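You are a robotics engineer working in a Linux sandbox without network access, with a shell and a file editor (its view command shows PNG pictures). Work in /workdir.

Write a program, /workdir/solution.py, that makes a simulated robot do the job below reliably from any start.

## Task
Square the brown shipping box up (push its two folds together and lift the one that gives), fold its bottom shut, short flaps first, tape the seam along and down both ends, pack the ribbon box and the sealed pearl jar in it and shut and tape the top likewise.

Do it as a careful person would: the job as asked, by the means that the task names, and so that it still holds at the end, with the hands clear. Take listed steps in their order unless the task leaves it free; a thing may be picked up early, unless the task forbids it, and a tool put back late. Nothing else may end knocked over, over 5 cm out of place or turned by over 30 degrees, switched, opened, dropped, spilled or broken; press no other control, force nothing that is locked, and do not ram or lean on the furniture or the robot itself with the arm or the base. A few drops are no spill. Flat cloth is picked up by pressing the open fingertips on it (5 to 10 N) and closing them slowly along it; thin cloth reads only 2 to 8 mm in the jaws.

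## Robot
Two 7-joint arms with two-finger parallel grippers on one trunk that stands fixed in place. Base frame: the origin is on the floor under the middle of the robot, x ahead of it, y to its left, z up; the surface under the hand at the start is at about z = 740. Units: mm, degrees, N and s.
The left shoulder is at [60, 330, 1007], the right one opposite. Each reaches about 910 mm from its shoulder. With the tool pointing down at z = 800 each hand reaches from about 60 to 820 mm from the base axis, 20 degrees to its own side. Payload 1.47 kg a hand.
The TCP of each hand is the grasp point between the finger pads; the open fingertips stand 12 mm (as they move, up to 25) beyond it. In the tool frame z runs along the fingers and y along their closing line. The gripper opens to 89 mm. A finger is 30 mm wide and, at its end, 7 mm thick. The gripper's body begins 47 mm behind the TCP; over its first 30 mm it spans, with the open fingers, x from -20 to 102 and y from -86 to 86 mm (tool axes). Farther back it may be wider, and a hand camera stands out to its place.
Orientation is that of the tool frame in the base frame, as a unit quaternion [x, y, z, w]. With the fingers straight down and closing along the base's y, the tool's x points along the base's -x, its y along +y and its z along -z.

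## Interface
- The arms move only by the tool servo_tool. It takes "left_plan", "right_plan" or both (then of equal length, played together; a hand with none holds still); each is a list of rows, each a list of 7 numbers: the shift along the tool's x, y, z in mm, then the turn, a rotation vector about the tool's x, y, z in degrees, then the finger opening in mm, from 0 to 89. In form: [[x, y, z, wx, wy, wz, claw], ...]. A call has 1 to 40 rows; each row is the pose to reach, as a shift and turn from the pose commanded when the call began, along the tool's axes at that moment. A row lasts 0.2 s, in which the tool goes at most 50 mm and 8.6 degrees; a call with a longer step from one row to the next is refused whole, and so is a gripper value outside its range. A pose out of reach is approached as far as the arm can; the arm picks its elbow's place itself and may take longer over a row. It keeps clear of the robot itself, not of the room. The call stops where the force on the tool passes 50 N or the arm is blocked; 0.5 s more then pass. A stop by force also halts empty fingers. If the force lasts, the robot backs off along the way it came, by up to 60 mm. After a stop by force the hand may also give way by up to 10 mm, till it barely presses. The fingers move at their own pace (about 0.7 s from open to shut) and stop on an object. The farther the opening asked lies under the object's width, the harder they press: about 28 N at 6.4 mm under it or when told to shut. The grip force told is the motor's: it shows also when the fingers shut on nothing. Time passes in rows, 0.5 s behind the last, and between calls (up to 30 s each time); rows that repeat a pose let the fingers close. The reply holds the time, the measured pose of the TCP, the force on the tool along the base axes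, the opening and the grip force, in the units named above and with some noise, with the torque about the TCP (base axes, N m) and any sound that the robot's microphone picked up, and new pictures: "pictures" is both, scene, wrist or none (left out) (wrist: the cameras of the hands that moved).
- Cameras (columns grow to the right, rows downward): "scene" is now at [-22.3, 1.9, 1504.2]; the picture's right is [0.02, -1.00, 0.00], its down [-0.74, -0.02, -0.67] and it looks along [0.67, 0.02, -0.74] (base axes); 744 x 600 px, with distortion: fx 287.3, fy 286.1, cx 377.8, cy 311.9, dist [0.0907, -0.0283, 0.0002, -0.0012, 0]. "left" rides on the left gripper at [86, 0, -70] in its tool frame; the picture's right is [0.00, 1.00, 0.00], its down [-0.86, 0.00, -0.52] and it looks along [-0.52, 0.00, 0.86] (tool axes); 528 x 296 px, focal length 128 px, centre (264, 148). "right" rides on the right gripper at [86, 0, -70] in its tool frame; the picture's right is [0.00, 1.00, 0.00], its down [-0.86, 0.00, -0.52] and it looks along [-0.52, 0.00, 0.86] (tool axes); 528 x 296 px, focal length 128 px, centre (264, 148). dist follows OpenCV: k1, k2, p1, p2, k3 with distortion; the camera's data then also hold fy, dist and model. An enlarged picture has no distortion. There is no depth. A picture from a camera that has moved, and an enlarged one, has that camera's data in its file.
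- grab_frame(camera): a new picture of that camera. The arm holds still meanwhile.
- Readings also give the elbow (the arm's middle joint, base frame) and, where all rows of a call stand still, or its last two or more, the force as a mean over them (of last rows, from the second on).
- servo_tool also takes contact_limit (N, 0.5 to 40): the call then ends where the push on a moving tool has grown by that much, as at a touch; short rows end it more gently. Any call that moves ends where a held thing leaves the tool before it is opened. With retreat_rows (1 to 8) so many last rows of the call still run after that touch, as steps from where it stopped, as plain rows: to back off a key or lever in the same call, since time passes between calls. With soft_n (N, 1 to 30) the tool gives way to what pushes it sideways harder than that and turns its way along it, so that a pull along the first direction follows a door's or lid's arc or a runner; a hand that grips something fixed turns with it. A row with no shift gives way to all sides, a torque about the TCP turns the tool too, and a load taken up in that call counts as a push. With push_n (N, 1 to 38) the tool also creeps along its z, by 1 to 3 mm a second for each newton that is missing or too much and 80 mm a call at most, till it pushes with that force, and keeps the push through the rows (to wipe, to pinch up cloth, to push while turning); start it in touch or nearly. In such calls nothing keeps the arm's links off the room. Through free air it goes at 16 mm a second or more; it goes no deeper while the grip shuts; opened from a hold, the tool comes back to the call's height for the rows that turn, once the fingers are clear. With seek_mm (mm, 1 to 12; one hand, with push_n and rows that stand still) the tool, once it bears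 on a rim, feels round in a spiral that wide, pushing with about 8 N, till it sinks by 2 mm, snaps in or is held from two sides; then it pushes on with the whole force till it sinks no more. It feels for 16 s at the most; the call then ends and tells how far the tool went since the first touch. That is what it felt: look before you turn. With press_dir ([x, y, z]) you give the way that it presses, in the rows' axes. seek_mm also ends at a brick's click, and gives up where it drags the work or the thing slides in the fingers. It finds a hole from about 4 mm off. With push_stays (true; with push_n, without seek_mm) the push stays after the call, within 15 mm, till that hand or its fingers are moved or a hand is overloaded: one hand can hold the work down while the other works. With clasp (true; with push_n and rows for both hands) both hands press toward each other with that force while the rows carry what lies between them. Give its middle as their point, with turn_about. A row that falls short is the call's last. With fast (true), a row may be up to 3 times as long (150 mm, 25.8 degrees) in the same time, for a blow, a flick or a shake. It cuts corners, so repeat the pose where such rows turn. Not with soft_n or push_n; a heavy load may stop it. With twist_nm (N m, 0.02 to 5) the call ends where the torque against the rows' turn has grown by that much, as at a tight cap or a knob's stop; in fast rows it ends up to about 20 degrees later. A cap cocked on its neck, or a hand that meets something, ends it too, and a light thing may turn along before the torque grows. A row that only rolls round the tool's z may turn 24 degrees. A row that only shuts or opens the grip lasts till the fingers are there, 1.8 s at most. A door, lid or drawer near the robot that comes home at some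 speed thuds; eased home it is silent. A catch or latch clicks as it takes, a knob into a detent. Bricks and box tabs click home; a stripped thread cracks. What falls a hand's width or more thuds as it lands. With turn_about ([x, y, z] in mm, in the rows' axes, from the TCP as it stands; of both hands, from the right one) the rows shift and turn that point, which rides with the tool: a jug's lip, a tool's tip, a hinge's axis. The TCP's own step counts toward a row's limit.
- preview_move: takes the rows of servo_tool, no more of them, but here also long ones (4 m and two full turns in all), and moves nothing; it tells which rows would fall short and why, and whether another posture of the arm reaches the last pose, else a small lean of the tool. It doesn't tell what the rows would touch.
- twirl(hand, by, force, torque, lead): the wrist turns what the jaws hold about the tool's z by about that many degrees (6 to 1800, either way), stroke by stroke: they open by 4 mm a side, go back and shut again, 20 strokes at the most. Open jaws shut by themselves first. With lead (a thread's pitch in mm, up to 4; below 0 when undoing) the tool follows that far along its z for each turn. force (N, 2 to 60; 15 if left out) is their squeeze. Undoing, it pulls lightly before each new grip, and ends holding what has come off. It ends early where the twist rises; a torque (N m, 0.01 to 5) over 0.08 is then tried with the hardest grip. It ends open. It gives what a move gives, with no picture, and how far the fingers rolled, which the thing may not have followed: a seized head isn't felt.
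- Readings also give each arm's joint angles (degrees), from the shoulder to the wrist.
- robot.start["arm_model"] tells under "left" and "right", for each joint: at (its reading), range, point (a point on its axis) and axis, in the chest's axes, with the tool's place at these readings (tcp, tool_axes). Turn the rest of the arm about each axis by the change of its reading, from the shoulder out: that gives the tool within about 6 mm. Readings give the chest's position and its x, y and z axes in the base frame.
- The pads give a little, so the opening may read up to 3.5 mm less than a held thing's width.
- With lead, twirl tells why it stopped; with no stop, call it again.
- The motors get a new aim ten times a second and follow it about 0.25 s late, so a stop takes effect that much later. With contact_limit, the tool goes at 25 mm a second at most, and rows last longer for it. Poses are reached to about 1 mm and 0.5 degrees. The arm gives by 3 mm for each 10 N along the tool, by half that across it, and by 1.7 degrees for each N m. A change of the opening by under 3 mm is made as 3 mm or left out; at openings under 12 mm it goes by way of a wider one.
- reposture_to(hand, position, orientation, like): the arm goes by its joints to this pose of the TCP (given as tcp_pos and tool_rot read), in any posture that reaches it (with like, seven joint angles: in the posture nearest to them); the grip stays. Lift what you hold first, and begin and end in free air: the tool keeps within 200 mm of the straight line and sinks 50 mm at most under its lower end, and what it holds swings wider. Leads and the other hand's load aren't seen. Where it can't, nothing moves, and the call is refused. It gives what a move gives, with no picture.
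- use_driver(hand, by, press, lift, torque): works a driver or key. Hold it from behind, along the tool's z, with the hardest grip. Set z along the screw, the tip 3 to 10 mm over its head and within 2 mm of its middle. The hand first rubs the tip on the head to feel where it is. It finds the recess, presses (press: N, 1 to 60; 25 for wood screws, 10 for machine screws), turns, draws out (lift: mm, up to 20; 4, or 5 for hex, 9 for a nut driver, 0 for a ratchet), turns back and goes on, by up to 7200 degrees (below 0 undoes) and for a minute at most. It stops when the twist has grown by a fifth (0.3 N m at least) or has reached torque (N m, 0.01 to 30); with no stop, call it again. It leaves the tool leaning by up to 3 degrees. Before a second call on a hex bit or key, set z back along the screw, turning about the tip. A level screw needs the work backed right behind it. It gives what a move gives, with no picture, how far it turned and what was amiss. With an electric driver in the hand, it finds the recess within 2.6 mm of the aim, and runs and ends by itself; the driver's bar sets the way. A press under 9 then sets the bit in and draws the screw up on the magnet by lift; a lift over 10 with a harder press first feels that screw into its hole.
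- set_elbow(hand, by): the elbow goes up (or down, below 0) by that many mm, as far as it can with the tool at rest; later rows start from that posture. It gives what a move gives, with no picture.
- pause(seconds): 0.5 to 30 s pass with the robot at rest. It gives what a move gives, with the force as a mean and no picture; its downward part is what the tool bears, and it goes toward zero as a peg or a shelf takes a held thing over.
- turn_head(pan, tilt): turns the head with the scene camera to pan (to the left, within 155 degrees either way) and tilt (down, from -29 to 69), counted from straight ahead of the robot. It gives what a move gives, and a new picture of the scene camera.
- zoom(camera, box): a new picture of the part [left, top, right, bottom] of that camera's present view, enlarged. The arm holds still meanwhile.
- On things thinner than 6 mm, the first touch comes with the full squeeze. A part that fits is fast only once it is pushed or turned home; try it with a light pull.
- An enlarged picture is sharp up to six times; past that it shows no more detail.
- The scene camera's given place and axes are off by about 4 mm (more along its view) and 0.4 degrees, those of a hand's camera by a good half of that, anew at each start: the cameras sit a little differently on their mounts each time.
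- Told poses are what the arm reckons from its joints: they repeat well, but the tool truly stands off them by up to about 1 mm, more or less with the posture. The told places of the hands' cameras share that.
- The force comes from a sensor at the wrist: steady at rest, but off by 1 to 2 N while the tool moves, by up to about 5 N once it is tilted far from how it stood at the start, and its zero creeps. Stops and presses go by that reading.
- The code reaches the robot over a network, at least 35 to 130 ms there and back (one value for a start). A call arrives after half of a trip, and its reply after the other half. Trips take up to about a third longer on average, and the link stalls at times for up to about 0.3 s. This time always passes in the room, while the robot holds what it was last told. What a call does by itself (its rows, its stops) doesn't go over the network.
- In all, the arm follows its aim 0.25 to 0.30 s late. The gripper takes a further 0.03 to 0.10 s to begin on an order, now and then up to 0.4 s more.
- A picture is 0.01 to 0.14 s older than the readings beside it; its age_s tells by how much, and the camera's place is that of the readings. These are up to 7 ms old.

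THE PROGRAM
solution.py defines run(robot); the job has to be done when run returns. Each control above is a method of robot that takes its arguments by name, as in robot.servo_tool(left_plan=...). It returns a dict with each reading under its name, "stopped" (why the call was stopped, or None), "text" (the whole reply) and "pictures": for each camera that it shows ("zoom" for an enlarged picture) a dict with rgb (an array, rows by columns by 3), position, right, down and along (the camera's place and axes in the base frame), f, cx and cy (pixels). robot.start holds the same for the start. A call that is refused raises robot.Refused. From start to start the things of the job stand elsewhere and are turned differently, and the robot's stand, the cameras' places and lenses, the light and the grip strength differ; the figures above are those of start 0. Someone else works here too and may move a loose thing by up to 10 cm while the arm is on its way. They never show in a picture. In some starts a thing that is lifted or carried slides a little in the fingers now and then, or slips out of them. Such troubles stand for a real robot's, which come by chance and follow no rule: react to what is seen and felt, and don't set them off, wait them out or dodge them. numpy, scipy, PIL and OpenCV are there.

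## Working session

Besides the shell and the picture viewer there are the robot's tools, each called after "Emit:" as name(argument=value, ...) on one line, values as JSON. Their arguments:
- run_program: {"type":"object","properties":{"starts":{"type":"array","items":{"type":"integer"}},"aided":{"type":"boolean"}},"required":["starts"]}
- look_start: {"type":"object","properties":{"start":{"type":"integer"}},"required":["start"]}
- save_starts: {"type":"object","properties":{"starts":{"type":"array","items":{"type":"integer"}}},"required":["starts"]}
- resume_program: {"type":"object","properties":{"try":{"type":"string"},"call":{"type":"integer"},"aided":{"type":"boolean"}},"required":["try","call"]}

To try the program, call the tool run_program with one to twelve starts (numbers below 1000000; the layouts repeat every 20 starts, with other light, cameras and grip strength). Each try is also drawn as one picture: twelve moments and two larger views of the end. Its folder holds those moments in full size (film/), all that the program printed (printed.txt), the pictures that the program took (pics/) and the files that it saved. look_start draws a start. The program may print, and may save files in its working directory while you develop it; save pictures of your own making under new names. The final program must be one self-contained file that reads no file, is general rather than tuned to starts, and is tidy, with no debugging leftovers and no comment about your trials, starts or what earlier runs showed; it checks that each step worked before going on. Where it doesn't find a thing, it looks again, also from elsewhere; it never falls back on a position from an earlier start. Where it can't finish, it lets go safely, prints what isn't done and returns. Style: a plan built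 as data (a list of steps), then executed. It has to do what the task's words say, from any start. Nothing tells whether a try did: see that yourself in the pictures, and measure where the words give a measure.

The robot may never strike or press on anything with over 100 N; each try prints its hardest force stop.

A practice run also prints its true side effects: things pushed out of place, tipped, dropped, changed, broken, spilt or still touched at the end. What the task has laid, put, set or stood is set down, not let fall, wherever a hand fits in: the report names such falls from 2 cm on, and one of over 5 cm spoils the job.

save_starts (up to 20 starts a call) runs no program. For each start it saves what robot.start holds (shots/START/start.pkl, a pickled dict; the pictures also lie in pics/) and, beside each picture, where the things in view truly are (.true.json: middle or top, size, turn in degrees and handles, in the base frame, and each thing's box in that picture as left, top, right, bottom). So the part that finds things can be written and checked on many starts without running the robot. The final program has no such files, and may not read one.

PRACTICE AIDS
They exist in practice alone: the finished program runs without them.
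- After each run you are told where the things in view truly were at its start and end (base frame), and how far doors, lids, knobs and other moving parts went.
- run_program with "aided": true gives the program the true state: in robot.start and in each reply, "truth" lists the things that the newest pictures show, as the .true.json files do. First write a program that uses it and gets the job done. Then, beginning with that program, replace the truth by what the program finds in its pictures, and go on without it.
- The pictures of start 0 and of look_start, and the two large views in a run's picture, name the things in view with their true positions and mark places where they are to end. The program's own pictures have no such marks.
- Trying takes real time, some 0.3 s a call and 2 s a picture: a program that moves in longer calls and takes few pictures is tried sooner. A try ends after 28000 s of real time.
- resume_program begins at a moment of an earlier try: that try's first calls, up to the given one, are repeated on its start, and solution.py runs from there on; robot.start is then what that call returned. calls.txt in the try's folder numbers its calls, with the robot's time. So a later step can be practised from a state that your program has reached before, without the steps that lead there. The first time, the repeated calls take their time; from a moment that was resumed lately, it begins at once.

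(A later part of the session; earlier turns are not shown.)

```bash
cd /workdir; for s in 15 12 16 4; do echo "== $s"; grep -E "dropped|fallen \(|fallen None|>>|FAILED" runs/061_start$s/log.txt | sed 's/  */ /g; s/, /,/g; s/\.[0-9]//g; s/_gun//; s/fallen //' | awk '{ $1=$1; printf "%s%s", $0, (/>>/||/FAILED/||/dropped/)?"\n":" | "}' | cut -c1-130 | awk '!(/push/&&++n>3){print} /dropped/{n=0}' | head -24; done
```

```text
== 15
100 dropped at 0
103 ([312,253,788],9,0) true ([311,252,788],8) | 103 >> push
112 ([308,246,788],9,0) true ([307,246,788],8) | 112 >> push
122 ([305,237,788],6,0) true ([304,236,789],6) | 122 >> push
179 !! FAILED the gun does not come back to its place [('tidy',1377)]
264 !! FAILED the gun does not come back to its place [('tidy',1377)]
289 ([533,372,788],8,0) true ([531,371,789],8) | 289 >> tip
301 ([421,401,769],-10,1) true ([421,400,769],-9) | 301 >> swing
313 ([400,340,769],-5,1) true ([400,339,769],-4) | 331 dropped at 1
335 ([335,359,767],6,-1) true ([335,355,767],3) | 335 >> push
344 ([354,365,767],6,-1) true ([354,365,767],4) | 344 >> swing
357 ([418,384,767],138,-1) true ([417,384,767],140) | 357 >> swing
369 ([429,394,767],178,-1) true ([427,393,767],180) | 369 >> flip
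382 ([409,394,769],-3,1) true ([409,393,769],-2) | 382 >> swing
394 ([401,339,769],-5,1) true ([401,338,769],-4) | 409 dropped at 0
412 ([293,276,767],9,-1) true ([293,276,767],7) | 412 >> push
422 ([388,346,767],11,-1) true ([389,346,767],9) | 422 >> swing
435 ([418,384,767],138,-1) true ([417,384,767],140) | 435 >> swing
447 ([429,393,767],178,-1) true ([427,393,767],-180) | 447 >> flip
460 ([411,393,769],-2,1) true ([411,392,769],-2) | 460 >> swing
472 ([400,340,769],-5,1) true ([400,339,769],-4) | 487 dropped at 0
490 ([293,229,769],-15,1) true ([293,228,769],-14) | 490 >> push
500 ([293,229,769],-15,1) true ([293,228,769],-14) | 500 >> push
510 ([293,229,769],-14,1) true ([293,228,769],-14) | 510 >> push
== 12
99 dropped at 0
102 ([268,216,769],-17,1) true ([268,215,769],-16) | 102 >> push
112 ([268,216,769],-17,1) true ([268,215,769],-16) | 112 >> push
122 ([268,216,769],-17,1) true ([268,215,769],-16) | 122 >> push
179 !! FAILED the gun does not come back to its place [('tidy',1377)]
260 !! FAILED the gun does not come back to its place [('tidy',1377)]
341 !! FAILED the gun does not come back to its place [('tidy',1377)]
== 16
100 dropped at 0
103 ([336,430,788],15,0) true ([343,435,787],12) | 103 >> tip
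115 ([418,466,769],0,1) true ([426,469,769],1) | 115 >> swing
127 ([560,463,769],-9,1) true None | 144 dropped at 1
148 ([281,421,767],59,-1) true ([286,426,767],58) | 148 >> push
157 ([285,423,767],59,-1) true ([288,427,769],58) | 157 >> push
166 ([342,446,767],60,-1) true ([348,451,767],59) | 166 >> swing
178 ([404,484,767],138,-1) true ([410,488,767],140) | 178 >> swing
191 ([427,492,767],179,-1) true ([431,496,767],-180) | 191 >> flip
204 ([395,490,769],-2,1) true ([402,493,769],-1) | 204 >> swing
216 ([560,462,769],-10,1) true None | 232 dropped at 0
235 ([236,410,769],-4,1) true ([241,413,769],-4) | 235 >> push
245 ([426,484,769],-5,1) true ([433,487,769],-4) | 245 >> swing
258 ([561,465,769],-9,1) true None | 274 dropped at 0
278 None true None | 279 None true None | 280 None true None | 282 None true None | 285 None true None | 286 !! FAILED the gun is 
287 None true None | 288 None true None | 289 None true None | 291 None true None | 294 None true None | 295 !! FAILED the gun is 
296 None true None | 297 None true None | 298 None true None | 300 None true None | 303 None true None | 304 !! FAILED the gun is 
== 4
83 dropped at 0
87 None true None | 88 None true None | 89 None true None | 91 None true None | 94 None true None | 95 !! FAILED the gun is not to
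96 None true None | 97 None true None | 98 None true None | 100 None true None | 103 None true None | 104 !! FAILED the gun is not
105 None true None | 106 None true None | 107 None true None | 109 None true None | 112 None true None | 113 !! FAILED the gun is 
```

```bash
cd /workdir && wc -l src/*.py && cat src/job.py
```

```text
  454 src/acts.py
  146 src/bench.py
   99 src/devx.py
  304 src/eyes.py
   96 src/geo.py
  141 src/hooks.py
  334 src/job.py
  123 src/rig.py
    8 src/tail.py
   18 src/x1.py
   23 src/x2.py
   25 src/x3.py
   24 src/x4.py
   21 src/x5.py
 1816 total


# ---------------------------------------------------------------- the job

class Job:
    """What is known of the work, and its steps. A step that fails can be begun again."""

    def __init__(self, robot):
        self.rig = Rig(robot)
        self.eyes = Eyes(self.rig)
        self.bench = self.line = self.y = self.box = self.put_down = None
        self.lifted, self.gun_astray = set(), False
        self.stance, self.meant, self.sealed, self.flaps = LYING, LYING, False, np.zeros(4)

    @property
    def top(self):
        return self.stance + RIM

    # ---- looking

    def seek(self, name, view=None):
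        """Find a loose thing: in the head camera, else in the hands' cameras, else with the head turned."""
        where = (AREA[..., 0] > self.bench.edge) & ~self.bench.fixed if self.bench else AREA[..., 0] > 200
        for side in (None, *SIDES):
            if (T := find(self.eyes.wrist(side) if side else view or self.eyes.wide(), name, where)) is not None:
                return T
        for pan in (30, -30):
            self.eyes.turn(pan)
            T = find(self.eyes.zoom(AREA.reshape(-1, 3)), name, where)
            self.eyes.turn()
            if T is not None:
                return T
        raise Failed(f"the {name} is not to be seen")

    def close_look(self, side, name, T):
        """Find a thing again from the hand that hovers over it."""
        near = (np.linalg.norm(AREA - T[:3, 3], axis=2) < 260) & (AREA[..., 0] > self.bench.edge) & ~self.bench.fixed
        found = find(self.eyes.wrist(side), name, near)
        return self.seek(name) if found is None else found

    def reach(self, side, name, grip, opening):
        """Bring the open fingers round a loose thing, watching on the way down that it stays put. Gives its frame."""
        rig, T, mark = self.rig, self.seek(name), THINGS[name]["mark"]
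        for _ in range(4):
            hand = grip(T)
            for height in (160, 65):
                rig.go({side: shifted(hand, height * UP)}, claw={side: opening})
                now = self.close_look(side, name, T)
                if np.linalg.norm(carry(now, mark) - carry(T, mark)) > 14:
                    break
            else:
                if rig.feel({side: hand}, 4.0, 5.0):
                    raise Failed(f"the fingers met something at the {name}")
                return T
            T = now
            rig.go([{side: shifted(H, 160 * UP)} for H in unwound(hand, grip(T))])
        raise Failed(f"the {name} does not stay put")

    def box_view(self, B, half, height):
        return self.bench.unprinted(self.eyes.zoom(carry(B, block((-half, half), (-half, half), (0, height)))))

    def watch(self, solids, B):
        """Have the hands' next approach make sure that nobody has moved the box."""
        def model(shift):
            return parts_at({"card": solids}, B @ spot(*shift[:2], 0, shift[2]))

        def confirm():
            view = self.box_view(B, 220, 150)
            shift, _ = view.fit(model, (0, 0, 0), (30, 30, 8))
            (before, area), (after, _) = view.match(model((0, 0, 0))), view.match(model(shift))
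            if after - before > 0.05 * area:
                raise Failed("the box has been moved")

        self.rig.confirm = confirm

    def look_at_box(self):
        """Find the standing box; after a roll it may be in either stance."""
        self.rig.park()
        for half in (190, 330):
            view = self.box_view(self.box, half, 200)
            fits = [(fit, stance) for stance in {self.stance, self.meant} if (fit := find_box(view, self.box, stance, self.sealed, self.flaps))]
            if fits:
                (_, self.box, skew, flaps), self.stance = max(fits, key=lambda found: found[0][0])
                self.meant, self.flaps[2:] = self.stance, flaps[2:]
                if abs(skew) > 25:
                    raise Failed("the box is not square")
                return self.watch(box_solids(self.stance, self.sealed, skew, self.flaps), self.box)
        raise Failed("the box is not to be seen as it should stand")

    def lies_in_box(self, name):
        """Look into the open box with the right hand's camera."""
        self.rig.go({"right": self.box @ pose((-80, 0, 290), aim(-UP, X))})
        inside = covered(carry(self.box, block((-LONG / 2, LONG / 2), (-SHORT / 2, SHORT / 2), [0])))
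        view = self.eyes.wrist("right")
        view.colours["navy"] = -np.maximum(view.colours["brown"], 2 * view.colours["green"] - 1)     # the lid glares from above
        W = find(view, name, inside)
        return W is not None and inside[tuple(cells(W[:3, 3]))]

    # ---- steps

    def get_ready(self):
        rig = self.rig
        rig.go({side: shifted(rig.aimed[side], UP * max(0, 1090 - rig.aimed[side][2, 3])) for side in SIDES})
        for side in SIDES:
            rig.reposture(side)
        self.eyes.turn()
        self.eyes.wide()
        self.eyes.calibrate()

    def make_room(self):
        """Slide the flat box to where the hands have room at its folds; wares that leave none are set aside."""
        for moves in range(7):
            self.rig.park()
            view = self.eyes.wide()
            self.bench = Bench(view, {name: self.seek(name, view) for name in THINGS})
            for aside in ((), *zip(WARES), tuple(WARES)):
                if layout := self.bench.layout(aside, moves):
                    break
            else:
                raise Failed("there is no room for the box")
            way, self.line, self.y = layout
            if aside:
                self.set_aside(aside[0], self.bench.lay_by(aside[0], *layout))
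            elif way:
                self.watch(THINGS["flat box"]["parts"]["card"], way[0])
                drag(self.rig, [F for F in way if gap(F, way[0])[1] < 62])
            else:
                return
        raise Failed("the flat box does not come to its place")

    def square_up(self):
        if self.box is not None:
            with suppress(Failed):
                return self.look_at_box()
        self.make_room()
        F = self.bench.things["flat box"]
        if (F := find(self.box_view(F, 230, 0), "flat box", np.linalg.norm(AREA - F[:3, 3], axis=2) < 15)) is None:
            raise Failed("the flat box has been moved")
        self.watch(THINGS["flat box"]["parts"]["card"], F)
        self.box = F @ pose((0, -100, 0))
        square(self.rig, F, self.line)
        self.look_at_box()

    def move_box(self, goal, stance, way, hold_at):
        self.meant = stance
        roll(self.rig, self.box, self.stance, goal, stance, way, vec(*hold_at))
        self.box = goal
        self.look_at_box()
        if self.stance != stance:
            raise Failed("the box has not turned")

    def turn_box(self, stance, way, hold_at):
        """Roll the box a quarter turn into that stance."""
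        self.look_at_box()
        if self.stance != stance:
            site, self.flaps = self.bench.site(INVERTED, self.y), np.zeros(4)
            if way > 0 and cramped(self.box):
                self.move_box(site, self.stance, 0, (0, 0, 15))
            self.move_box(site, stance, way, hold_at)

    def bring_to_site(self):
        """Look at the box, and carry it to where it can be taped if it stands elsewhere."""
        self.look_at_box()
        site = self.bench.site(self.stance, self.y)
        x, y, _ = self.box[:3, 3] - site[:3, 3]
        if abs(x) > 14 or abs(y) > 30 or gap(self.box, site)[1] > 7:
            self.move_box(site, self.stance, 0, (0, 0, 25))

    def shut_short(self):
        self.look_at_box()
        fold_short(self.rig, self.box, self.top)
        self.flaps[:2] = 90

    def shut_long(self):
        self.look_at_box()
        if self.flaps[2:].min() < -22:
            raise_long(self.rig, self.box, self.top, self.flaps[2:].min() - 5)
            self.flaps[2:] = 5
            self.look_at_box()
        fold_long(self.rig, self.box, self.top, -25)
        self.flaps[2:] = 48

    def open_wide(self):
        if self.flaps[2:].min() > -22:
            self.bring_to_site()
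        else:
            self.look_at_box()
        flare_long(self.rig, self.box, self.top)
        self.flaps[2:] = -57
        self.look_at_box()
        if self.flaps[2:].max() > -38:
            raise Failed("the long flaps do not stay open")

    def pick_up(self, name, box=None):
        """Take hold of a ware with the right hand. Gives the hand's pose."""
        rig, ware = self.rig, WARES[name]
        self.bench.things[name] = self.reach("right", name, lambda W: self.bench.grasp(name, W, box)[0] @ ware["grip"], ware["width"] + 22)
        hand = rig.aimed["right"]
        rig.grip("right", ware["width"] - 4)
        if not rig.holds("right", ware["width"]):
            raise Failed(f"the {name} is not between the fingers")
        self.lifted.add(name)
        self.put_down = lambda: self.deliver(name, hand, 230) if rig.holds("right", ware["width"]) else None
        return hand

    def deliver(self, name, goal, height):
        """Take the held ware up, across at that height over the hand's goal, and set it down there."""
        rig = self.rig
        rig.go([rig.offset(right=UP * (goal[2, 3] + height - rig.aimed["right"][2, 3])), {"right": shifted(goal, height * UP)}], 25, 6)
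        set_down(rig, name, goal)

    def set_aside(self, name, place):
        hand = self.pick_up(name)
        self.deliver(name, shifted(hand, place - self.bench.things[name][:3, 3]), 80)

    def pack(self, name):
        self.look_at_box()
        if not (name in self.lifted and self.lies_in_box(name)):
            self.rig.park()
            hand, goal = self.pick_up(name, self.box), self.box @ WARES[name]["place"] @ WARES[name]["grip"]
            self.rig.go([{"right": shifted(T, 215 * UP)} for T in unwound(hand, goal)], 25, 6)
            self.rig.confirm()
            set_down(self.rig, name, goal)
            if not self.lies_in_box(name):
                raise Failed(f"the {name} is not in the box")
        del self.bench.things[name]

    def tidy_gun(self):
        """If the gun has slipped out or could not be taken, lay it on its plate and slide it back to its place."""
        rig, (yard, room) = self.rig, self.bench.yard(self.box)
        goals = {1: self.bench.things["tape gun"], 0: yard, -1: yard @ placed(turn(UP, 180) @ FLIPPED, vec(-135, 31, 0), 27 * UP)}
        for _ in range(8 * self.gun_astray):
            rig.park()
            view = self.eyes.zoom(block((200, 800), (self.box[1, 3], 700), [TABLE]))
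            view.colours["roll"][view.outline([carry(self.box, block((-108, 108), (-60, 60), (0, self.top)))]) > 0] = 0     # not the tape on the box
            G = self.seek("fallen gun", view)
            facing, hand, middle = round(G[2, 2]), fallen_grip(G), carry(G, GUN_MIDDLE)
            there = np.all(np.less(gap(G, goals[facing]), (30, 10)))
            if there and facing > 0:
                self.gun_astray = False
                return
            if middle[1] < self.box[1, 3]:
                raise Failed("the gun lies beyond the box")
            if there:
                flip_gun(rig, G)
            elif (clearance(room, HAND_ROOM, hand) < 5 or hand[0, 3] < 280) and np.linalg.norm(middle - yard[:3, 3]) > 70:
                camera = max(range(-90, 121, 30), key=lambda a: min(clearance(room, CAMERA_ROOM, spot(*carry(G, ROLL_MIDDLE), a)), 10) - abs(a) / 50)
                push_gun(rig, G, yard, vec(*cs(camera), 0))
            elif facing:
                swing_gun(rig, G, yard, goals[facing])
            else:
                tip_gun(rig, G, yard)
        if self.gun_astray:
            raise Failed("the gun does not come back to its place")

    def seam_taped(self):
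        self.look_at_box()
        return tape_contrast(self.box_view(self.box, 150, self.top), self.box, self.top) > 0.035

    def tape(self):
        if not (self.flaps.min() > 75 and self.seam_taped()):
            self.use_gun()
            if not self.seam_taped():
                raise Failed("the tape does not cover the seam")
        self.sealed = True

    def use_gun(self):
        rig, things, had_fallen = self.rig, self.bench.things, self.gun_astray
        self.tidy_gun()
        self.bring_to_site()
        self.gun_astray = True
        G = self.reach("left", "tape gun", lambda G: G @ GUN_GRIP, 54)
        gun = Gun(rig, self.eyes)
        if not had_fallen:
            things["tape gun"] = G

        def put_down():
            if rig.aimed["right"][2, 3] < TABLE + self.top + 40:
                release_seam(rig, self.box)
            if gun.held():
                gun.put_back(things["tape gun"], self.top)
                self.gun_astray = False

        self.put_down = put_down
        gun.bring(G, self.box, self.top)
        tape_seam(rig, gun, self.box, self.top)
        self.flaps[2:] = 90
        put_down()

    def let_go(self):
        """Get the hands free and clear, whatever they were doing."""
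        for release in (self.put_down, self.rig.park):
            self.rig.aimed = {side: self.rig.at(side) for side in SIDES}
            with suppress(Failed):
                release and release()
        self.put_down = None


PLAN = [
    ("get ready", Job.get_ready),
    ("square the box up", Job.square_up),
    ("stand it bottom up", Job.turn_box, INVERTED, 1, (-15, 0, 15)),
    ("fold the bottom's short flaps", Job.shut_short),
    ("fold the bottom's long flaps", Job.shut_long),
    ("tape the bottom", Job.tape),
    ("have the gun in its place", Job.tidy_gun),
    ("lay the box on its end", Job.turn_box, LYING, -1, (12, 0, 25)),
    ("stand it upright", Job.turn_box, UPRIGHT, -1, (42, 0, 35)),
    ("open its top wide", Job.open_wide),
    ("pack the ribbon box", Job.pack, "ribbon box"),
    ("pack the pearl jar", Job.pack, "pearl jar"),
    ("fold the top's short flaps", Job.shut_short),
    ("fold the top's long flaps", Job.shut_long),
    ("tape the top", Job.tape),
    ("have the gun in its place", Job.tidy_gun),
]
ATTEMPTS = 6


def run(robot):
    job = Job(robot)
    for number, (title, step, *arguments) in enumerate(PLAN):
        for _ in range(ATTEMPTS):
            try:
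                step(job, *arguments)
                job.put_down = None
                break
            except Failed as trouble:
                print(f"{title}: {trouble}")
                job.let_go()
        else:
            print("Not done:", "; ".join(title for title, *_ in PLAN[number:]))
            return
    print("The box is packed and taped.")
```

```bash
cd /workdir && cat src/acts.py
```

```text
# ---------------------------------------------------------------- handling the box
# A box frame lies on the table under the box's middle, x ahead and y to the left. Standing, x runs along the seam.

def drag(rig, way):
    """Press the flat box with both hands and slide it along its way."""
    bias = spot(0, 0, 0, -yaw_of(blend(way[0], way[-1], 0.5)))

    def hands(F, heights):
        return {side: F @ bias @ placed(leaning(-sign * Y, 10, X), (0, 0, TIP[2]), vec(0, sign * 90, heights[side])) for side, sign in SIDES.items()}

    rig.approach(hands(way[0], dict.fromkeys(SIDES, 130)))
    rig.go(hands(way[0], dict.fromkeys(SIDES, 25)))
    heights = {}
    for side in SIDES:
        if not rig.feel({side: hands(way[0], {"left": -3, "right": -3})[side]}, 3.0):
            raise Failed("the flat box was not felt")
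        heights[side] = carry(rig.at(side), (0, 0, TIP[2]))[2] - TABLE - 1.0
    rig.work([hands(F, heights) for F in way], 8, 3)
    rig.go(hands(way[-1], dict.fromkeys(SIDES, 120)))


def square(rig, F, line):
    """Push the flat box's folds together, lift the right one, bend the tube past square and lay it on a short wall."""
    def finger(side, tilt, y, z):
        sign = SIDES[side]
        return F @ placed(leaning(-sign * Y, tilt, X), (0, sign * TIP[1], TIP[2]), vec(line, y, z))

    def folds(left, right, low, lift):
        return {"left": finger("left", 15, 170 - left, low["left"]), "right": finger("right", 30, right - 170, low["right"] + lift)}

    def corners(angle, rise, tilts):
        (c, s), (c2, s2) = cs(rise), cs(angle - rise)
        return {"left": finger("left", tilts[0], 200 * c - 30, 200 * s + 3.5),
                "right": finger("right", tilts[1], -140 * c2 - 30, 140 * s2 + 4)}

    def even(angle):
        c, s = cs(angle)
        return np.degrees(np.arctan2(140 * s, 200 + 140 * c))

    def pinched(angle):
        return corners(angle, even(angle) * min(1, (angle - 30) / 40), vec(15, 30) + vec(40, 25) * np.clip((angle - 40) / 60, 0, 1))

    rig.approach(folds(-12, -12, dict.fromkeys(SIDES, 130), 0))
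    rig.go(folds(-12, -12, dict.fromkeys(SIDES, 15), 0))
    low = {}
    for side in SIDES:
        if not rig.feel({side: folds(-12, -12, dict.fromkeys(SIDES, -8), 0)[side]}, 2.5, 1.0):
            raise Failed("the table was not felt beside the fold")
        low[side] = carry(rig.at(side), (0, SIDES[side] * TIP[1], TIP[2]))[2] - TABLE + {"left": 0.3, "right": 3.0}[side]
    rig.work([folds(-12, -12, low, 0), folds(3, 3, low, 1)], 2)
    rig.work([folds(4, 7, low, 20), folds(10, 19, low, 28)], 2)
    rig.work([corners(35, 2, (15, 30))] + [pinched(angle) for angle in range(40, 139, 7)], 10, 7)
    rig.work([pinched(angle) for angle in (128, 120, 112)]
             + [corners(112 - 12 * k, even(112) + (92 - even(112)) * k, (55 - 10 * k, 55 - 8 * k)) for k in np.linspace(0, 1, 8)], 10, 7)
    across = F[:3, 1]
    rig.work(rig.offset(left=45 * across + 10 * UP, right=-25 * across + 12 * UP), 5)
    rig.go(rig.offset(left=40 * UP, right=-20 * across + 130 * UP))


def cramped(B):
    """Whether an arm would have to fold too far to clasp the box with its wrist toward the robot."""
    return carry(B, block([-107], (-320, 320), [0]))[:, 0].min() < 265


def roll(rig, start, height, goal, new_height, way, hold_at):
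    """Clasp the long walls and take the box to the goal, close over the table, turning it a quarter ahead (way = 1), back (-1) or not (0)."""
    wrists = unit(UP - way * X)

    def clasp(half):
        axes = {side: aim(-sign * Y * cs(30)[0] - wrists * cs(30)[1], X + way * UP) for side, sign in SIDES.items()}
        return {side: placed(R, (0, np.sign(R[:, 1] @ wrists) * TIP[1], TIP[2]), hold_at + SIDES[side] * half * Y) for side, R in axes.items()}

    def body(k, clear):
        c, s = cs(90 * abs(way) * k)
        return blend(start, goal, k) @ pose((0, 0, height * c + new_height * s + clear), turn(Y, 90 * way * k))

    rig.approach(within(body(0, 140), clasp(135)))
    rig.go(within(body(0, 0), clasp(115)))
    free = rig.force("left") - rig.force("right")
    rig.work(within(body(0, 0), clasp(80)), 6)
    for half in range(74, 59, -2):
        rig.work(within(body(0, 0), clasp(half)), 2)
        if (rig.force("left") - rig.force("right") - free) @ start[:3, 1] > 13:
            break
    else:
        raise Failed("the box was not felt between the hands")
    rig.work([within(body(k, 14), clasp(half)) for k in np.linspace(0, 1, 13)] + [within(body(1, 9), clasp(half))], 14, 5)
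    rig.feel(within(body(1, -12), clasp(half)), 2.5, 1.5)
    across = goal[:3, 1]
    rig.work(rig.offset(left=30 * across, right=-30 * across), 5)
    rig.go([rig.offset(left=50 * across + 70 * UP, right=-50 * across + 70 * UP), PARK])


def on_flap(R, hinge, inward, angle, radius, face):
    """Shut fingers with axes R against a flap's outer (face = 1) or inner (-1) face; at 90 degrees the flap is shut."""
    c, s = cs(angle)
    along, normal = inward * s + UP * c, face * (UP * s - inward * c)
    corners = np.array([TIP * (i, j, 1) for i in (-1, 1) for j in (-1, 1)]) @ R.T
    leading = corners[np.argsort(-face * corners @ inward)[:2]].mean(0)
    return pose(hinge + radius * along + normal * (CARD / 2 + leading @ normal - (corners @ normal).min()) - leading, R)


def crease(rig, hands, first, bend, last):
    """Bend two flaps with a hand each, from the angle `first` to `bend`, and let them spring back."""
    rig.go(hands(first), 15)
    free = {side: rig.force(side) for side in SIDES}
    rig.work([hands(angle) for angle in np.linspace(first, bend, int(abs(bend - first) / 10) + 2)], hold=4)
    felt = min(np.linalg.norm(rig.force(side) - free[side]) for side in SIDES)
    rig.work([hands(angle) for angle in np.linspace(bend, last, 9)], 9)
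    rig.go(rig.offset(left=90 * UP, right=90 * UP))
    if felt < 1.5:
        raise Failed("a flap was not felt")


def fold_short(rig, B, top):
    """Fold both short flaps far in, so that they spring back to about level. The wrists lean apart, each to its own side."""
    def hands(angle):
        tilt, radius = np.interp(angle, (110, 165), (16, 3)), np.interp(angle, (55, 90, 120, 165), (48, 58, 56, 44))
        return {side: B @ on_flap(turn(X, -7 * sign) @ leaning(-sign * X, tilt, sign * X), vec(sign * LONG / 2, 0, top - 6), -sign * X, angle, radius, 1)
                for side, sign in SIDES.items()}

    between = {"right": pose((400, B[1, 3] - 220, 1110), aim(-UP, Y))}
    rig.approach([between, {side: shifted(T, 70 * UP) for side, T in hands(-20).items()}])
    try:
        crease(rig, hands, -20, 171, 55)
    finally:
        rig.go([rig.offset(left=20 * UP, right=20 * UP), between])


def fold_long(rig, B, top, first):
    """Crease both long flaps shut, taking them from `first` degrees; they spring half open again."""
    def hands(angle):
        return {side: B @ on_flap(leaning(-sign * Y, max(40, 5 - angle), X), vec(0, sign * SHORT / 2, top - 2), -sign * Y, angle, 50, 1)
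                for side, sign in SIDES.items()}

    wide = {side: shifted(T, SIDES[side] * 30 * B[:3, 1]) for side, T in hands(first).items()}
    rig.approach({side: shifted(T, 90 * UP) for side, T in wide.items()})
    rig.go(wide)
    crease(rig, hands, first, 96, 25)


def flare_long(rig, B, top):
    """Bend both long flaps outward, so that a hand fits into the box."""
    def hands(angle):
        return {side: B @ on_flap(leaning(-sign * Y, 12, X), vec(0, sign * SHORT / 2, top - 2), -sign * Y, angle, 52, -1)
                for side, sign in SIDES.items()}

    rig.approach({side: shifted(T, 80 * UP) for side, T in hands(14).items()})
    crease(rig, hands, 14, -118, -40)


def raise_long(rig, B, top, first):
    """Squeeze the flared long flaps upright by their edges; pushing under them would lift the box."""
    def hands(angle, wide=0, high=0):
        c, s = cs(angle)
        return {side: B @ placed(leaning(-sign * Y, 25, X), (0, sign * 12, 2), vec(0, sign * (SHORT / 2 - FLAP * s + wide), top - 2 + FLAP * c + high))
                for side, sign in SIDES.items()}

    rig.approach(hands(first, 25, 110))
    rig.go(hands(first, 25))
    rig.work([hands(angle) for angle in np.linspace(first, 35, 7)], 5)
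    rig.work(hands(-30, 10, 15), 8)
    rig.go(rig.offset(left=60 * UP, right=60 * UP))


# ---------------------------------------------------------------- handling the wares
# A ware's frame lies on the table under its middle, x along its length; `place` is that frame in the box's.

WARES = {
    "ribbon box": dict(width=48, grip=pose((-13, 0, 54), leaning(X, 5, X)), place=pose((18, -5, 4), turn(UP, 90) @ turn(X, -15)) @ pose((0, -24, 0))),
    "pearl jar": dict(width=53, grip=pose((0, 0, 72), aim(-UP, X)), place=spot(-18, -6, 5, 52)),
}


def set_down(rig, name, hand):
    """Lower the held ware until it stands, with the hand at about this pose, and let go."""
    rig.go({"right": shifted(hand, 60 * UP)}, 15)
    if not (rig.feel({"right": shifted(hand, 25 * UP)}, 4.0, 4.0) or rig.feel({"right": shifted(hand, -10 * UP)}, 2.0, 1.5)):
        raise Failed(f"the {name} was not felt to stand")
    if not rig.holds("right", WARES[name]["width"]):
        raise Failed(f"the {name} has slipped out")
    rig.grip("right", WARES[name]["width"] + 7)
    rig.go(rig.offset(right=200 * UP), 12)


# ---------------------------------------------------------------- handling the tape gun
# The gun's frame: on the roller's axis, x from the handle to the roller, z up as it lies. It tapes toward its -y.

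GUN_AXIS, HANDLE, ROLLER = 29.0, 22.0, 12.0
GUN_GRIP = pose((-184, 30.5, 2), leaning(X, 9, X))
TAIL, START_LEAN, END_LEAN = 55.0, 3.0, 52.0


def gun_grip(slip):
    """The hand's pose in the frame of a gun that has slid along its x and z and turned between the fingers."""
    return pose(GUN_GRIP[:3, 3] - vec(slip[0], 0, slip[1]), turn(Y, -slip[2]) @ GUN_GRIP[:3, :3])


class Gun:
    """The tape gun in the left hand."""

    def __init__(self, rig, eyes):
        self.rig, self.eyes, self.slip, self.weights = rig, eyes, np.zeros(4), {}
        rig.grip("left", 0)
        if not self.held():
            raise Failed("the gun's handle is not between the fingers")
        self.width = rig.width("left")
        self.seen, share = eyes.wrist("left").fit(lambda offset: self.hub(offset, GUN_GRIP), (0, 0, 0), (3, 3, 3))
        if share < 0.7 or np.abs(self.seen).max() > 12:
            raise Failed("the gun does not lie right in the hand")

    @property
    def grip(self):
        return gun_grip(self.slip)

    def held(self):
        return self.rig.holds("left", HANDLE)

    def pried(self):
        return self.rig.width("left") > self.width + 1.2

    def hub(self, offset, grip):
        return {"red": [carry(self.rig.at("left") @ pose(offset) @ np.linalg.inv(grip), HUB)]}

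    def check_grip(self):
        """See from the hub of its roll how the gun has slid and turned between the fingers."""
        def model(slip):
            return self.hub(self.seen + slip[3] * Y, gun_grip(slip))

        view = self.eyes.wrist("left")
        found = climb(lambda slip: view.match(model(slip))[0] - 30 * slip[1] ** 2, self.slip, (3, 2, 3, 3))
        agreeing, area = view.match(model(found))
        if not self.held() or agreeing < 0.6 * area:
            raise Failed("the gun has slipped")
        self.slip = found

    def on_nose(self, G, angle):
        """The hand's pose with the gun raised from its place G on its nose, which slides on the table."""
        c, s = cs(angle)
        hand = pose((0, 0, G[2, 3] + GUN_AXIS * (c - 1) + 14 * s), G[:3, :3] @ turn(Y, angle)) @ self.grip
        hand[:2, 3] = (G @ self.grip)[:2, 3] - G[:2, 0] * angle / 60 * np.clip(G[0, 3] - 600, 0, 100)
        return hand

    def taping(self, B, s, z, lean):
        """The hand's pose with the roller over the seam at s, at height z, and the handle leaning ahead."""
        return B @ pose((s, 0, z), turn(Y, lean) @ np.column_stack([-UP, -X, Y])) @ self.grip

    def push(self, B, lean):
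        """The force with which the box pushes the roller, along the seam and up."""
        k = (lean - START_LEAN) / (END_LEAN - START_LEAN)
        return (self.rig.force("left") - (1 - k) * self.weights[START_LEAN] - k * self.weights[END_LEAN]) @ B[:3, [0, 2]]

    def bring(self, G, B, top):
        """Raise the gun on its nose, as it would turn in the fingers if lifted level, and take it to the box's near end."""
        def ready(aside, lean=START_LEAN + 4):
            return shifted(self.taping(B, -LONG / 2 - 26, top - TAIL, lean), aside * (B[:3, 1] + 0.07 * UP))

        self.rig.work([{"left": self.on_nose(G, angle)} for angle in range(6, 61, 6)], 12)
        self.check_grip()
        self.rig.go([{"left": shifted(self.on_nose(G, 60), 30 * UP)}, {"left": ready(150)}], 20, 6)
        for lean in (END_LEAN, START_LEAN):
            self.rig.go({"left": ready(150, lean)}, 20, 6, 4)
            self.weights[lean] = self.rig.force("left")
        self.check_grip()
        if np.any(np.abs(self.slip[[0, 2]]) > (14, 14)):
            raise Failed("the gun has slid in the fingers")
        self.rig.confirm()
        self.rig.go({"left": ready(0)}, 20, 6)
        self.check_grip()
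        self.rig.go({"left": ready(0)})

    def put_back(self, G, top):
        """Set the gun on its nose and lay it down at G. If it has sagged in the fingers, the table turns it back."""
        rig = self.rig
        self.check_grip()
        lift = max(0, TABLE + top + 40 - (rig.at("left") @ np.linalg.inv(self.grip))[2, 3])
        way = [shifted(rig.aimed["left"], lift * UP), shifted(rig.aimed["left"], lift * UP + Y * np.clip(210 - rig.aimed["left"][1, 3], 0, 150))]
        rig.go([{"left": T} for T in (*way, shifted(self.on_nose(G, 60), 90 * UP))], 20, 6)
        self.check_grip()
        rig.go({"left": shifted(self.on_nose(G, 60), 14 * UP)}, 15)
        rig.feel({"left": shifted(self.on_nose(G, 60), -10 * UP)}, 1.5)
        down = []
        for angle in range(60, -1, -6):
            self.slip[2] = min(self.slip[2], angle)
            down.append({"left": self.on_nose(G, angle)})
        rig.work(down, 10)
        rig.grip("left", 54)
        rig.go(rig.offset(left=100 * UP))


def press_seam(rig, B, top, s):
    """Hold both long flaps down with the right hand, a finger on either side of the seam."""
    def hand(height):
        return {"right": B @ pose((s, 0, top + 19 + height), aim(-UP, X))}

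    rig.go([hand(100), hand(65)], claw={"right": 86})
    free = rig.force("right")[2]
    rig.work(hand(22), 5, hold=0)
    rig.work(hand(0), 4, claw={"right": 66})
    depth = 0
    while (push := rig.force("right")[2] - free) < 18:
        depth += np.clip((20 - push) / 3, 1, 4)
        if depth > 26:
            raise Failed("the flaps were not felt under the hand")
        rig.work(hand(-depth), 2)


def release_seam(rig, B):
    rig.work(rig.offset(right=50 * UP), 10, claw={"right": 80})
    rig.go(rig.offset(right=20 * UP - 170 * B[:3, 1]))


def tape_seam(rig, gun, B, top):
    """Roll tape up the near wall, along the seam and down the far wall, and cut it there."""
    end, shift = LONG / 2 + CARD / 2, vec(-18, 0)

    def hand(s, z, lean):
        return {"left": gun.taping(B, s + shift[0], top + z + shift[1], lean)}

    def settle(s, z, lean, normal, force):
        """Press the roller on the card with about that force, or with as much as the grip bears."""
        for _ in range(14):
            push = gun.push(B, lean)
            excess = push @ normal - force
            if push[0] < -5 and normal[1]:
                raise Failed("the roller is caught")
            if abs(excess) < 0.15 * force or (-0.4 * force < excess < 0 and gun.pried()):
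                return
            shift[:] += np.multiply(normal, np.clip(excess * (1.0 if normal[0] else 0.3), -3, 3))
            rig.work(hand(s, z, lean), 2)
        raise Failed("the roller does not bear on the box")

    def round_edge(s, z, lean, force):
        """Follow the far edge by feel, until the roller is on the wall under it. Gives how far it has sunk."""
        level, slope = rig.at("left")[2, 3], 0
        for _ in range(24):
            push = gun.push(B, lean)
            size = np.linalg.norm(push)
            slope = np.clip(np.degrees(np.arctan2(*push)) + 10 if size > 2.5 else slope + 20, 0, 100)
            along, down = cs(slope)
            shift[:] += 3 * vec(along, -down) + vec(2 * down, along) * np.clip(0.3 * (size - force), -1.5, 1.5)
            rig.work(hand(s, z, lean), 4)
            if (sunk := level - rig.at("left")[2, 3]) > ROLLER + 2:
                return sunk
        raise Failed("the box's far edge was not felt")

    def follow_slip(s, z, lean):
        height = hand(s, z, lean)["left"][2, 3]
        gun.check_grip()
        shift[1] += height - hand(s, z, lean)["left"][2, 3]

    press_seam(rig, B, top, 25)
    rig.work(hand(-end, -TAIL, START_LEAN))
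    settle(-end, -TAIL, START_LEAN, (-1, 0), 6)
    rig.work(hand(-end, ROLLER + 7, START_LEAN), 4)
    shift[:] = 0, 3
    for s in (-end + 7, -75, -55):
        rig.work(hand(s, ROLLER, 0), 5)
        settle(s, ROLLER, 0, (0, 1), 11.5)
    release_seam(rig, B)
    for s, lean, force in ((-10, 5, 11), (35, 15, 10), (70, 32, 8.5), (end - 9, END_LEAN, 7)):
        rig.work(hand(s, ROLLER, lean), 5, 3)
        settle(s, ROLLER, lean, (0, 1), force)
        if s == 35:
            follow_slip(s, ROLLER, lean)
    rig.go(rig.offset(right=-80 * B[:3, 0]))
    press_seam(rig, B, top, -55)
    low = round_edge(s, ROLLER, END_LEAN, 7) - TAIL - 2
    rig.heard = ""
    for z, lower in ((ROLLER, low / 2), (low / 2, low)):
        settle(s, z, END_LEAN, (1, 0), 6.3)
        rig.work(hand(s, lower, END_LEAN), 4)
    unrolled = "rip" in rig.heard
    for lean in (47, 43, 39):
        rig.work(hand(s + 2, low, lean), 3, 2)
        if "snap" in rig.heard or gun.push(B, lean)[0] > 8 or gun.pried():
            break
    rig.work(hand(s + 28, low, 40), 4, 3)
    shift[1] = 0
    rig.go(hand(s + 28, 50, 25))
    release_seam(rig, B)
    rig.go(hand(40, 60, 5))
    if not unrolled:
        raise Failed("no tape was heard to unroll on the far wall")


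# ---------------------------------------------------------------- fetching a fallen gun back
# It lies on its plate, stands on its roll or lies flipped. The yard is a free place on the table for righting it.

GUN_MIDDLE = vec(-150, 45, 0)


def level(v):
    return v * (1, 1, 0)


def fallen_grip(G):
    """The hand's pose over the roll of a standing gun, or round the handle of one that lies."""
    point = carry(G, ROLL_MIDDLE - 2 * UP) + 49 * UP if abs(G[2, 2]) < 0.5 else carry(G, (-210, 31, 0)) + 2 * UP
    return pose(point, aim(-UP, vec(*cs((yaw_of(G) + 70) % 180 - 70), 0)))


def push_gun(rig, G, yard, camera):
    """Press the shut fingers on the gun's roll and slide it to the yard."""
    shift = level(yard[:3, 3] - carry(G, GUN_MIDDLE))
    hand = placed(leaning(-unit(shift), 20, camera), (0, 0, TIP[2]), carry(G, ROLL_MIDDLE) + (53 - 26 * abs(G[2, 2])) * UP)
    rig.go([{"left": shifted(hand, height * UP)} for height in (200, 60)], claw={"left": 0})
    if not rig.feel({"left": shifted(hand, -10 * UP)}, 3.0) or gap(rig.at("left"), hand)[0] > 14:
        raise Failed("the gun was not felt under the fingers")
    rig.work(rig.offset(left=-2 * UP), hold=0)
    rig.work(rig.offset(left=shift))
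    rig.go(rig.offset(left=100 * UP))


def lead_gun(rig, way, width):
    """Take hold of the gun with the hand at the first of these poses, lead it through the others and let go."""
    rig.go([{"left": shifted(way[0], height * UP)} for height in (200, 70)], claw={"left": width + 32})
    if rig.feel({"left": way[0]}, 4.0, 5.0):
        raise Failed("the fingers met something at the gun")
    try:
        rig.grip("left", width - 5)
        if not rig.holds("left", width):
            raise Failed("the gun is not between the fingers")
        rig.work([{"left": T} for T in way[1:]], 12, 6)
    finally:
        rig.grip("left", width + 32)
    rig.go({"left": rig.aimed["left"] @ pose((0, 0, -70))}, 15)


def swing_gun(rig, G, yard, goal):
    """Slide the lying gun to the yard, turn it there as far as the wrist can and, if that is enough, slide it on to the goal."""
    hand, wanted = fallen_grip(G), (yaw_of(goal) - yaw_of(G) + 180) % 360 - 180
    angle = np.clip(wanted, -100 - yaw_of(hand), 140 - yaw_of(hand))
    middle = spot(*carry(G, GUN_MIDDLE)[:2], TABLE, 0)
    way = [hand] + [yard @ spot(0, 0, 0, a) @ np.linalg.inv(middle) @ hand for a in np.linspace(0, angle, 2 + int(abs(angle) / 15))]
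    lead_gun(rig, way + [shifted(way[-1], level(carry(goal, GUN_MIDDLE) - yard[:3, 3]) * (angle == wanted))], HANDLE)


def tip_gun(rig, G, yard):
    """Slide the standing gun to the yard and lean it over, so that it settles on its plate."""
    foot = spot(*carry(G, ROLL_MIDDLE - GUN_AXIS * UP)[:2], TABLE, yaw_of(G))
    goal = yard @ spot(0, 0, 0, yaw_of(G)) @ pose((45, 60, 0))
    lead_gun(rig, [fallen_grip(G)] + [goal @ pose(R=turn(X, a)) @ np.linalg.inv(foot) @ fallen_grip(G) for a in range(0, 41, 10)], 54)


def flip_gun(rig, G):
    """Hang the flipped gun by the end of its handle, swing its nose through and lay it down the other way."""
    def hand(along, height, lean):
        return spot(*carry(G, (-270, 31, 0))[:2], TABLE, yaw_of(G)) @ pose((along, 0, height), leaning(X, lean, -X))

    down = [hand(282 * s - 25 * c, 282 * c + 31 * s, -30 * c) for c, s in map(cs, range(10, 91, 10))]
    lead_gun(rig, [hand(0, 29, 0), hand(20, 260, 30), hand(20, 305, 30), hand(20, 305, -30), *down], HANDLE)
```

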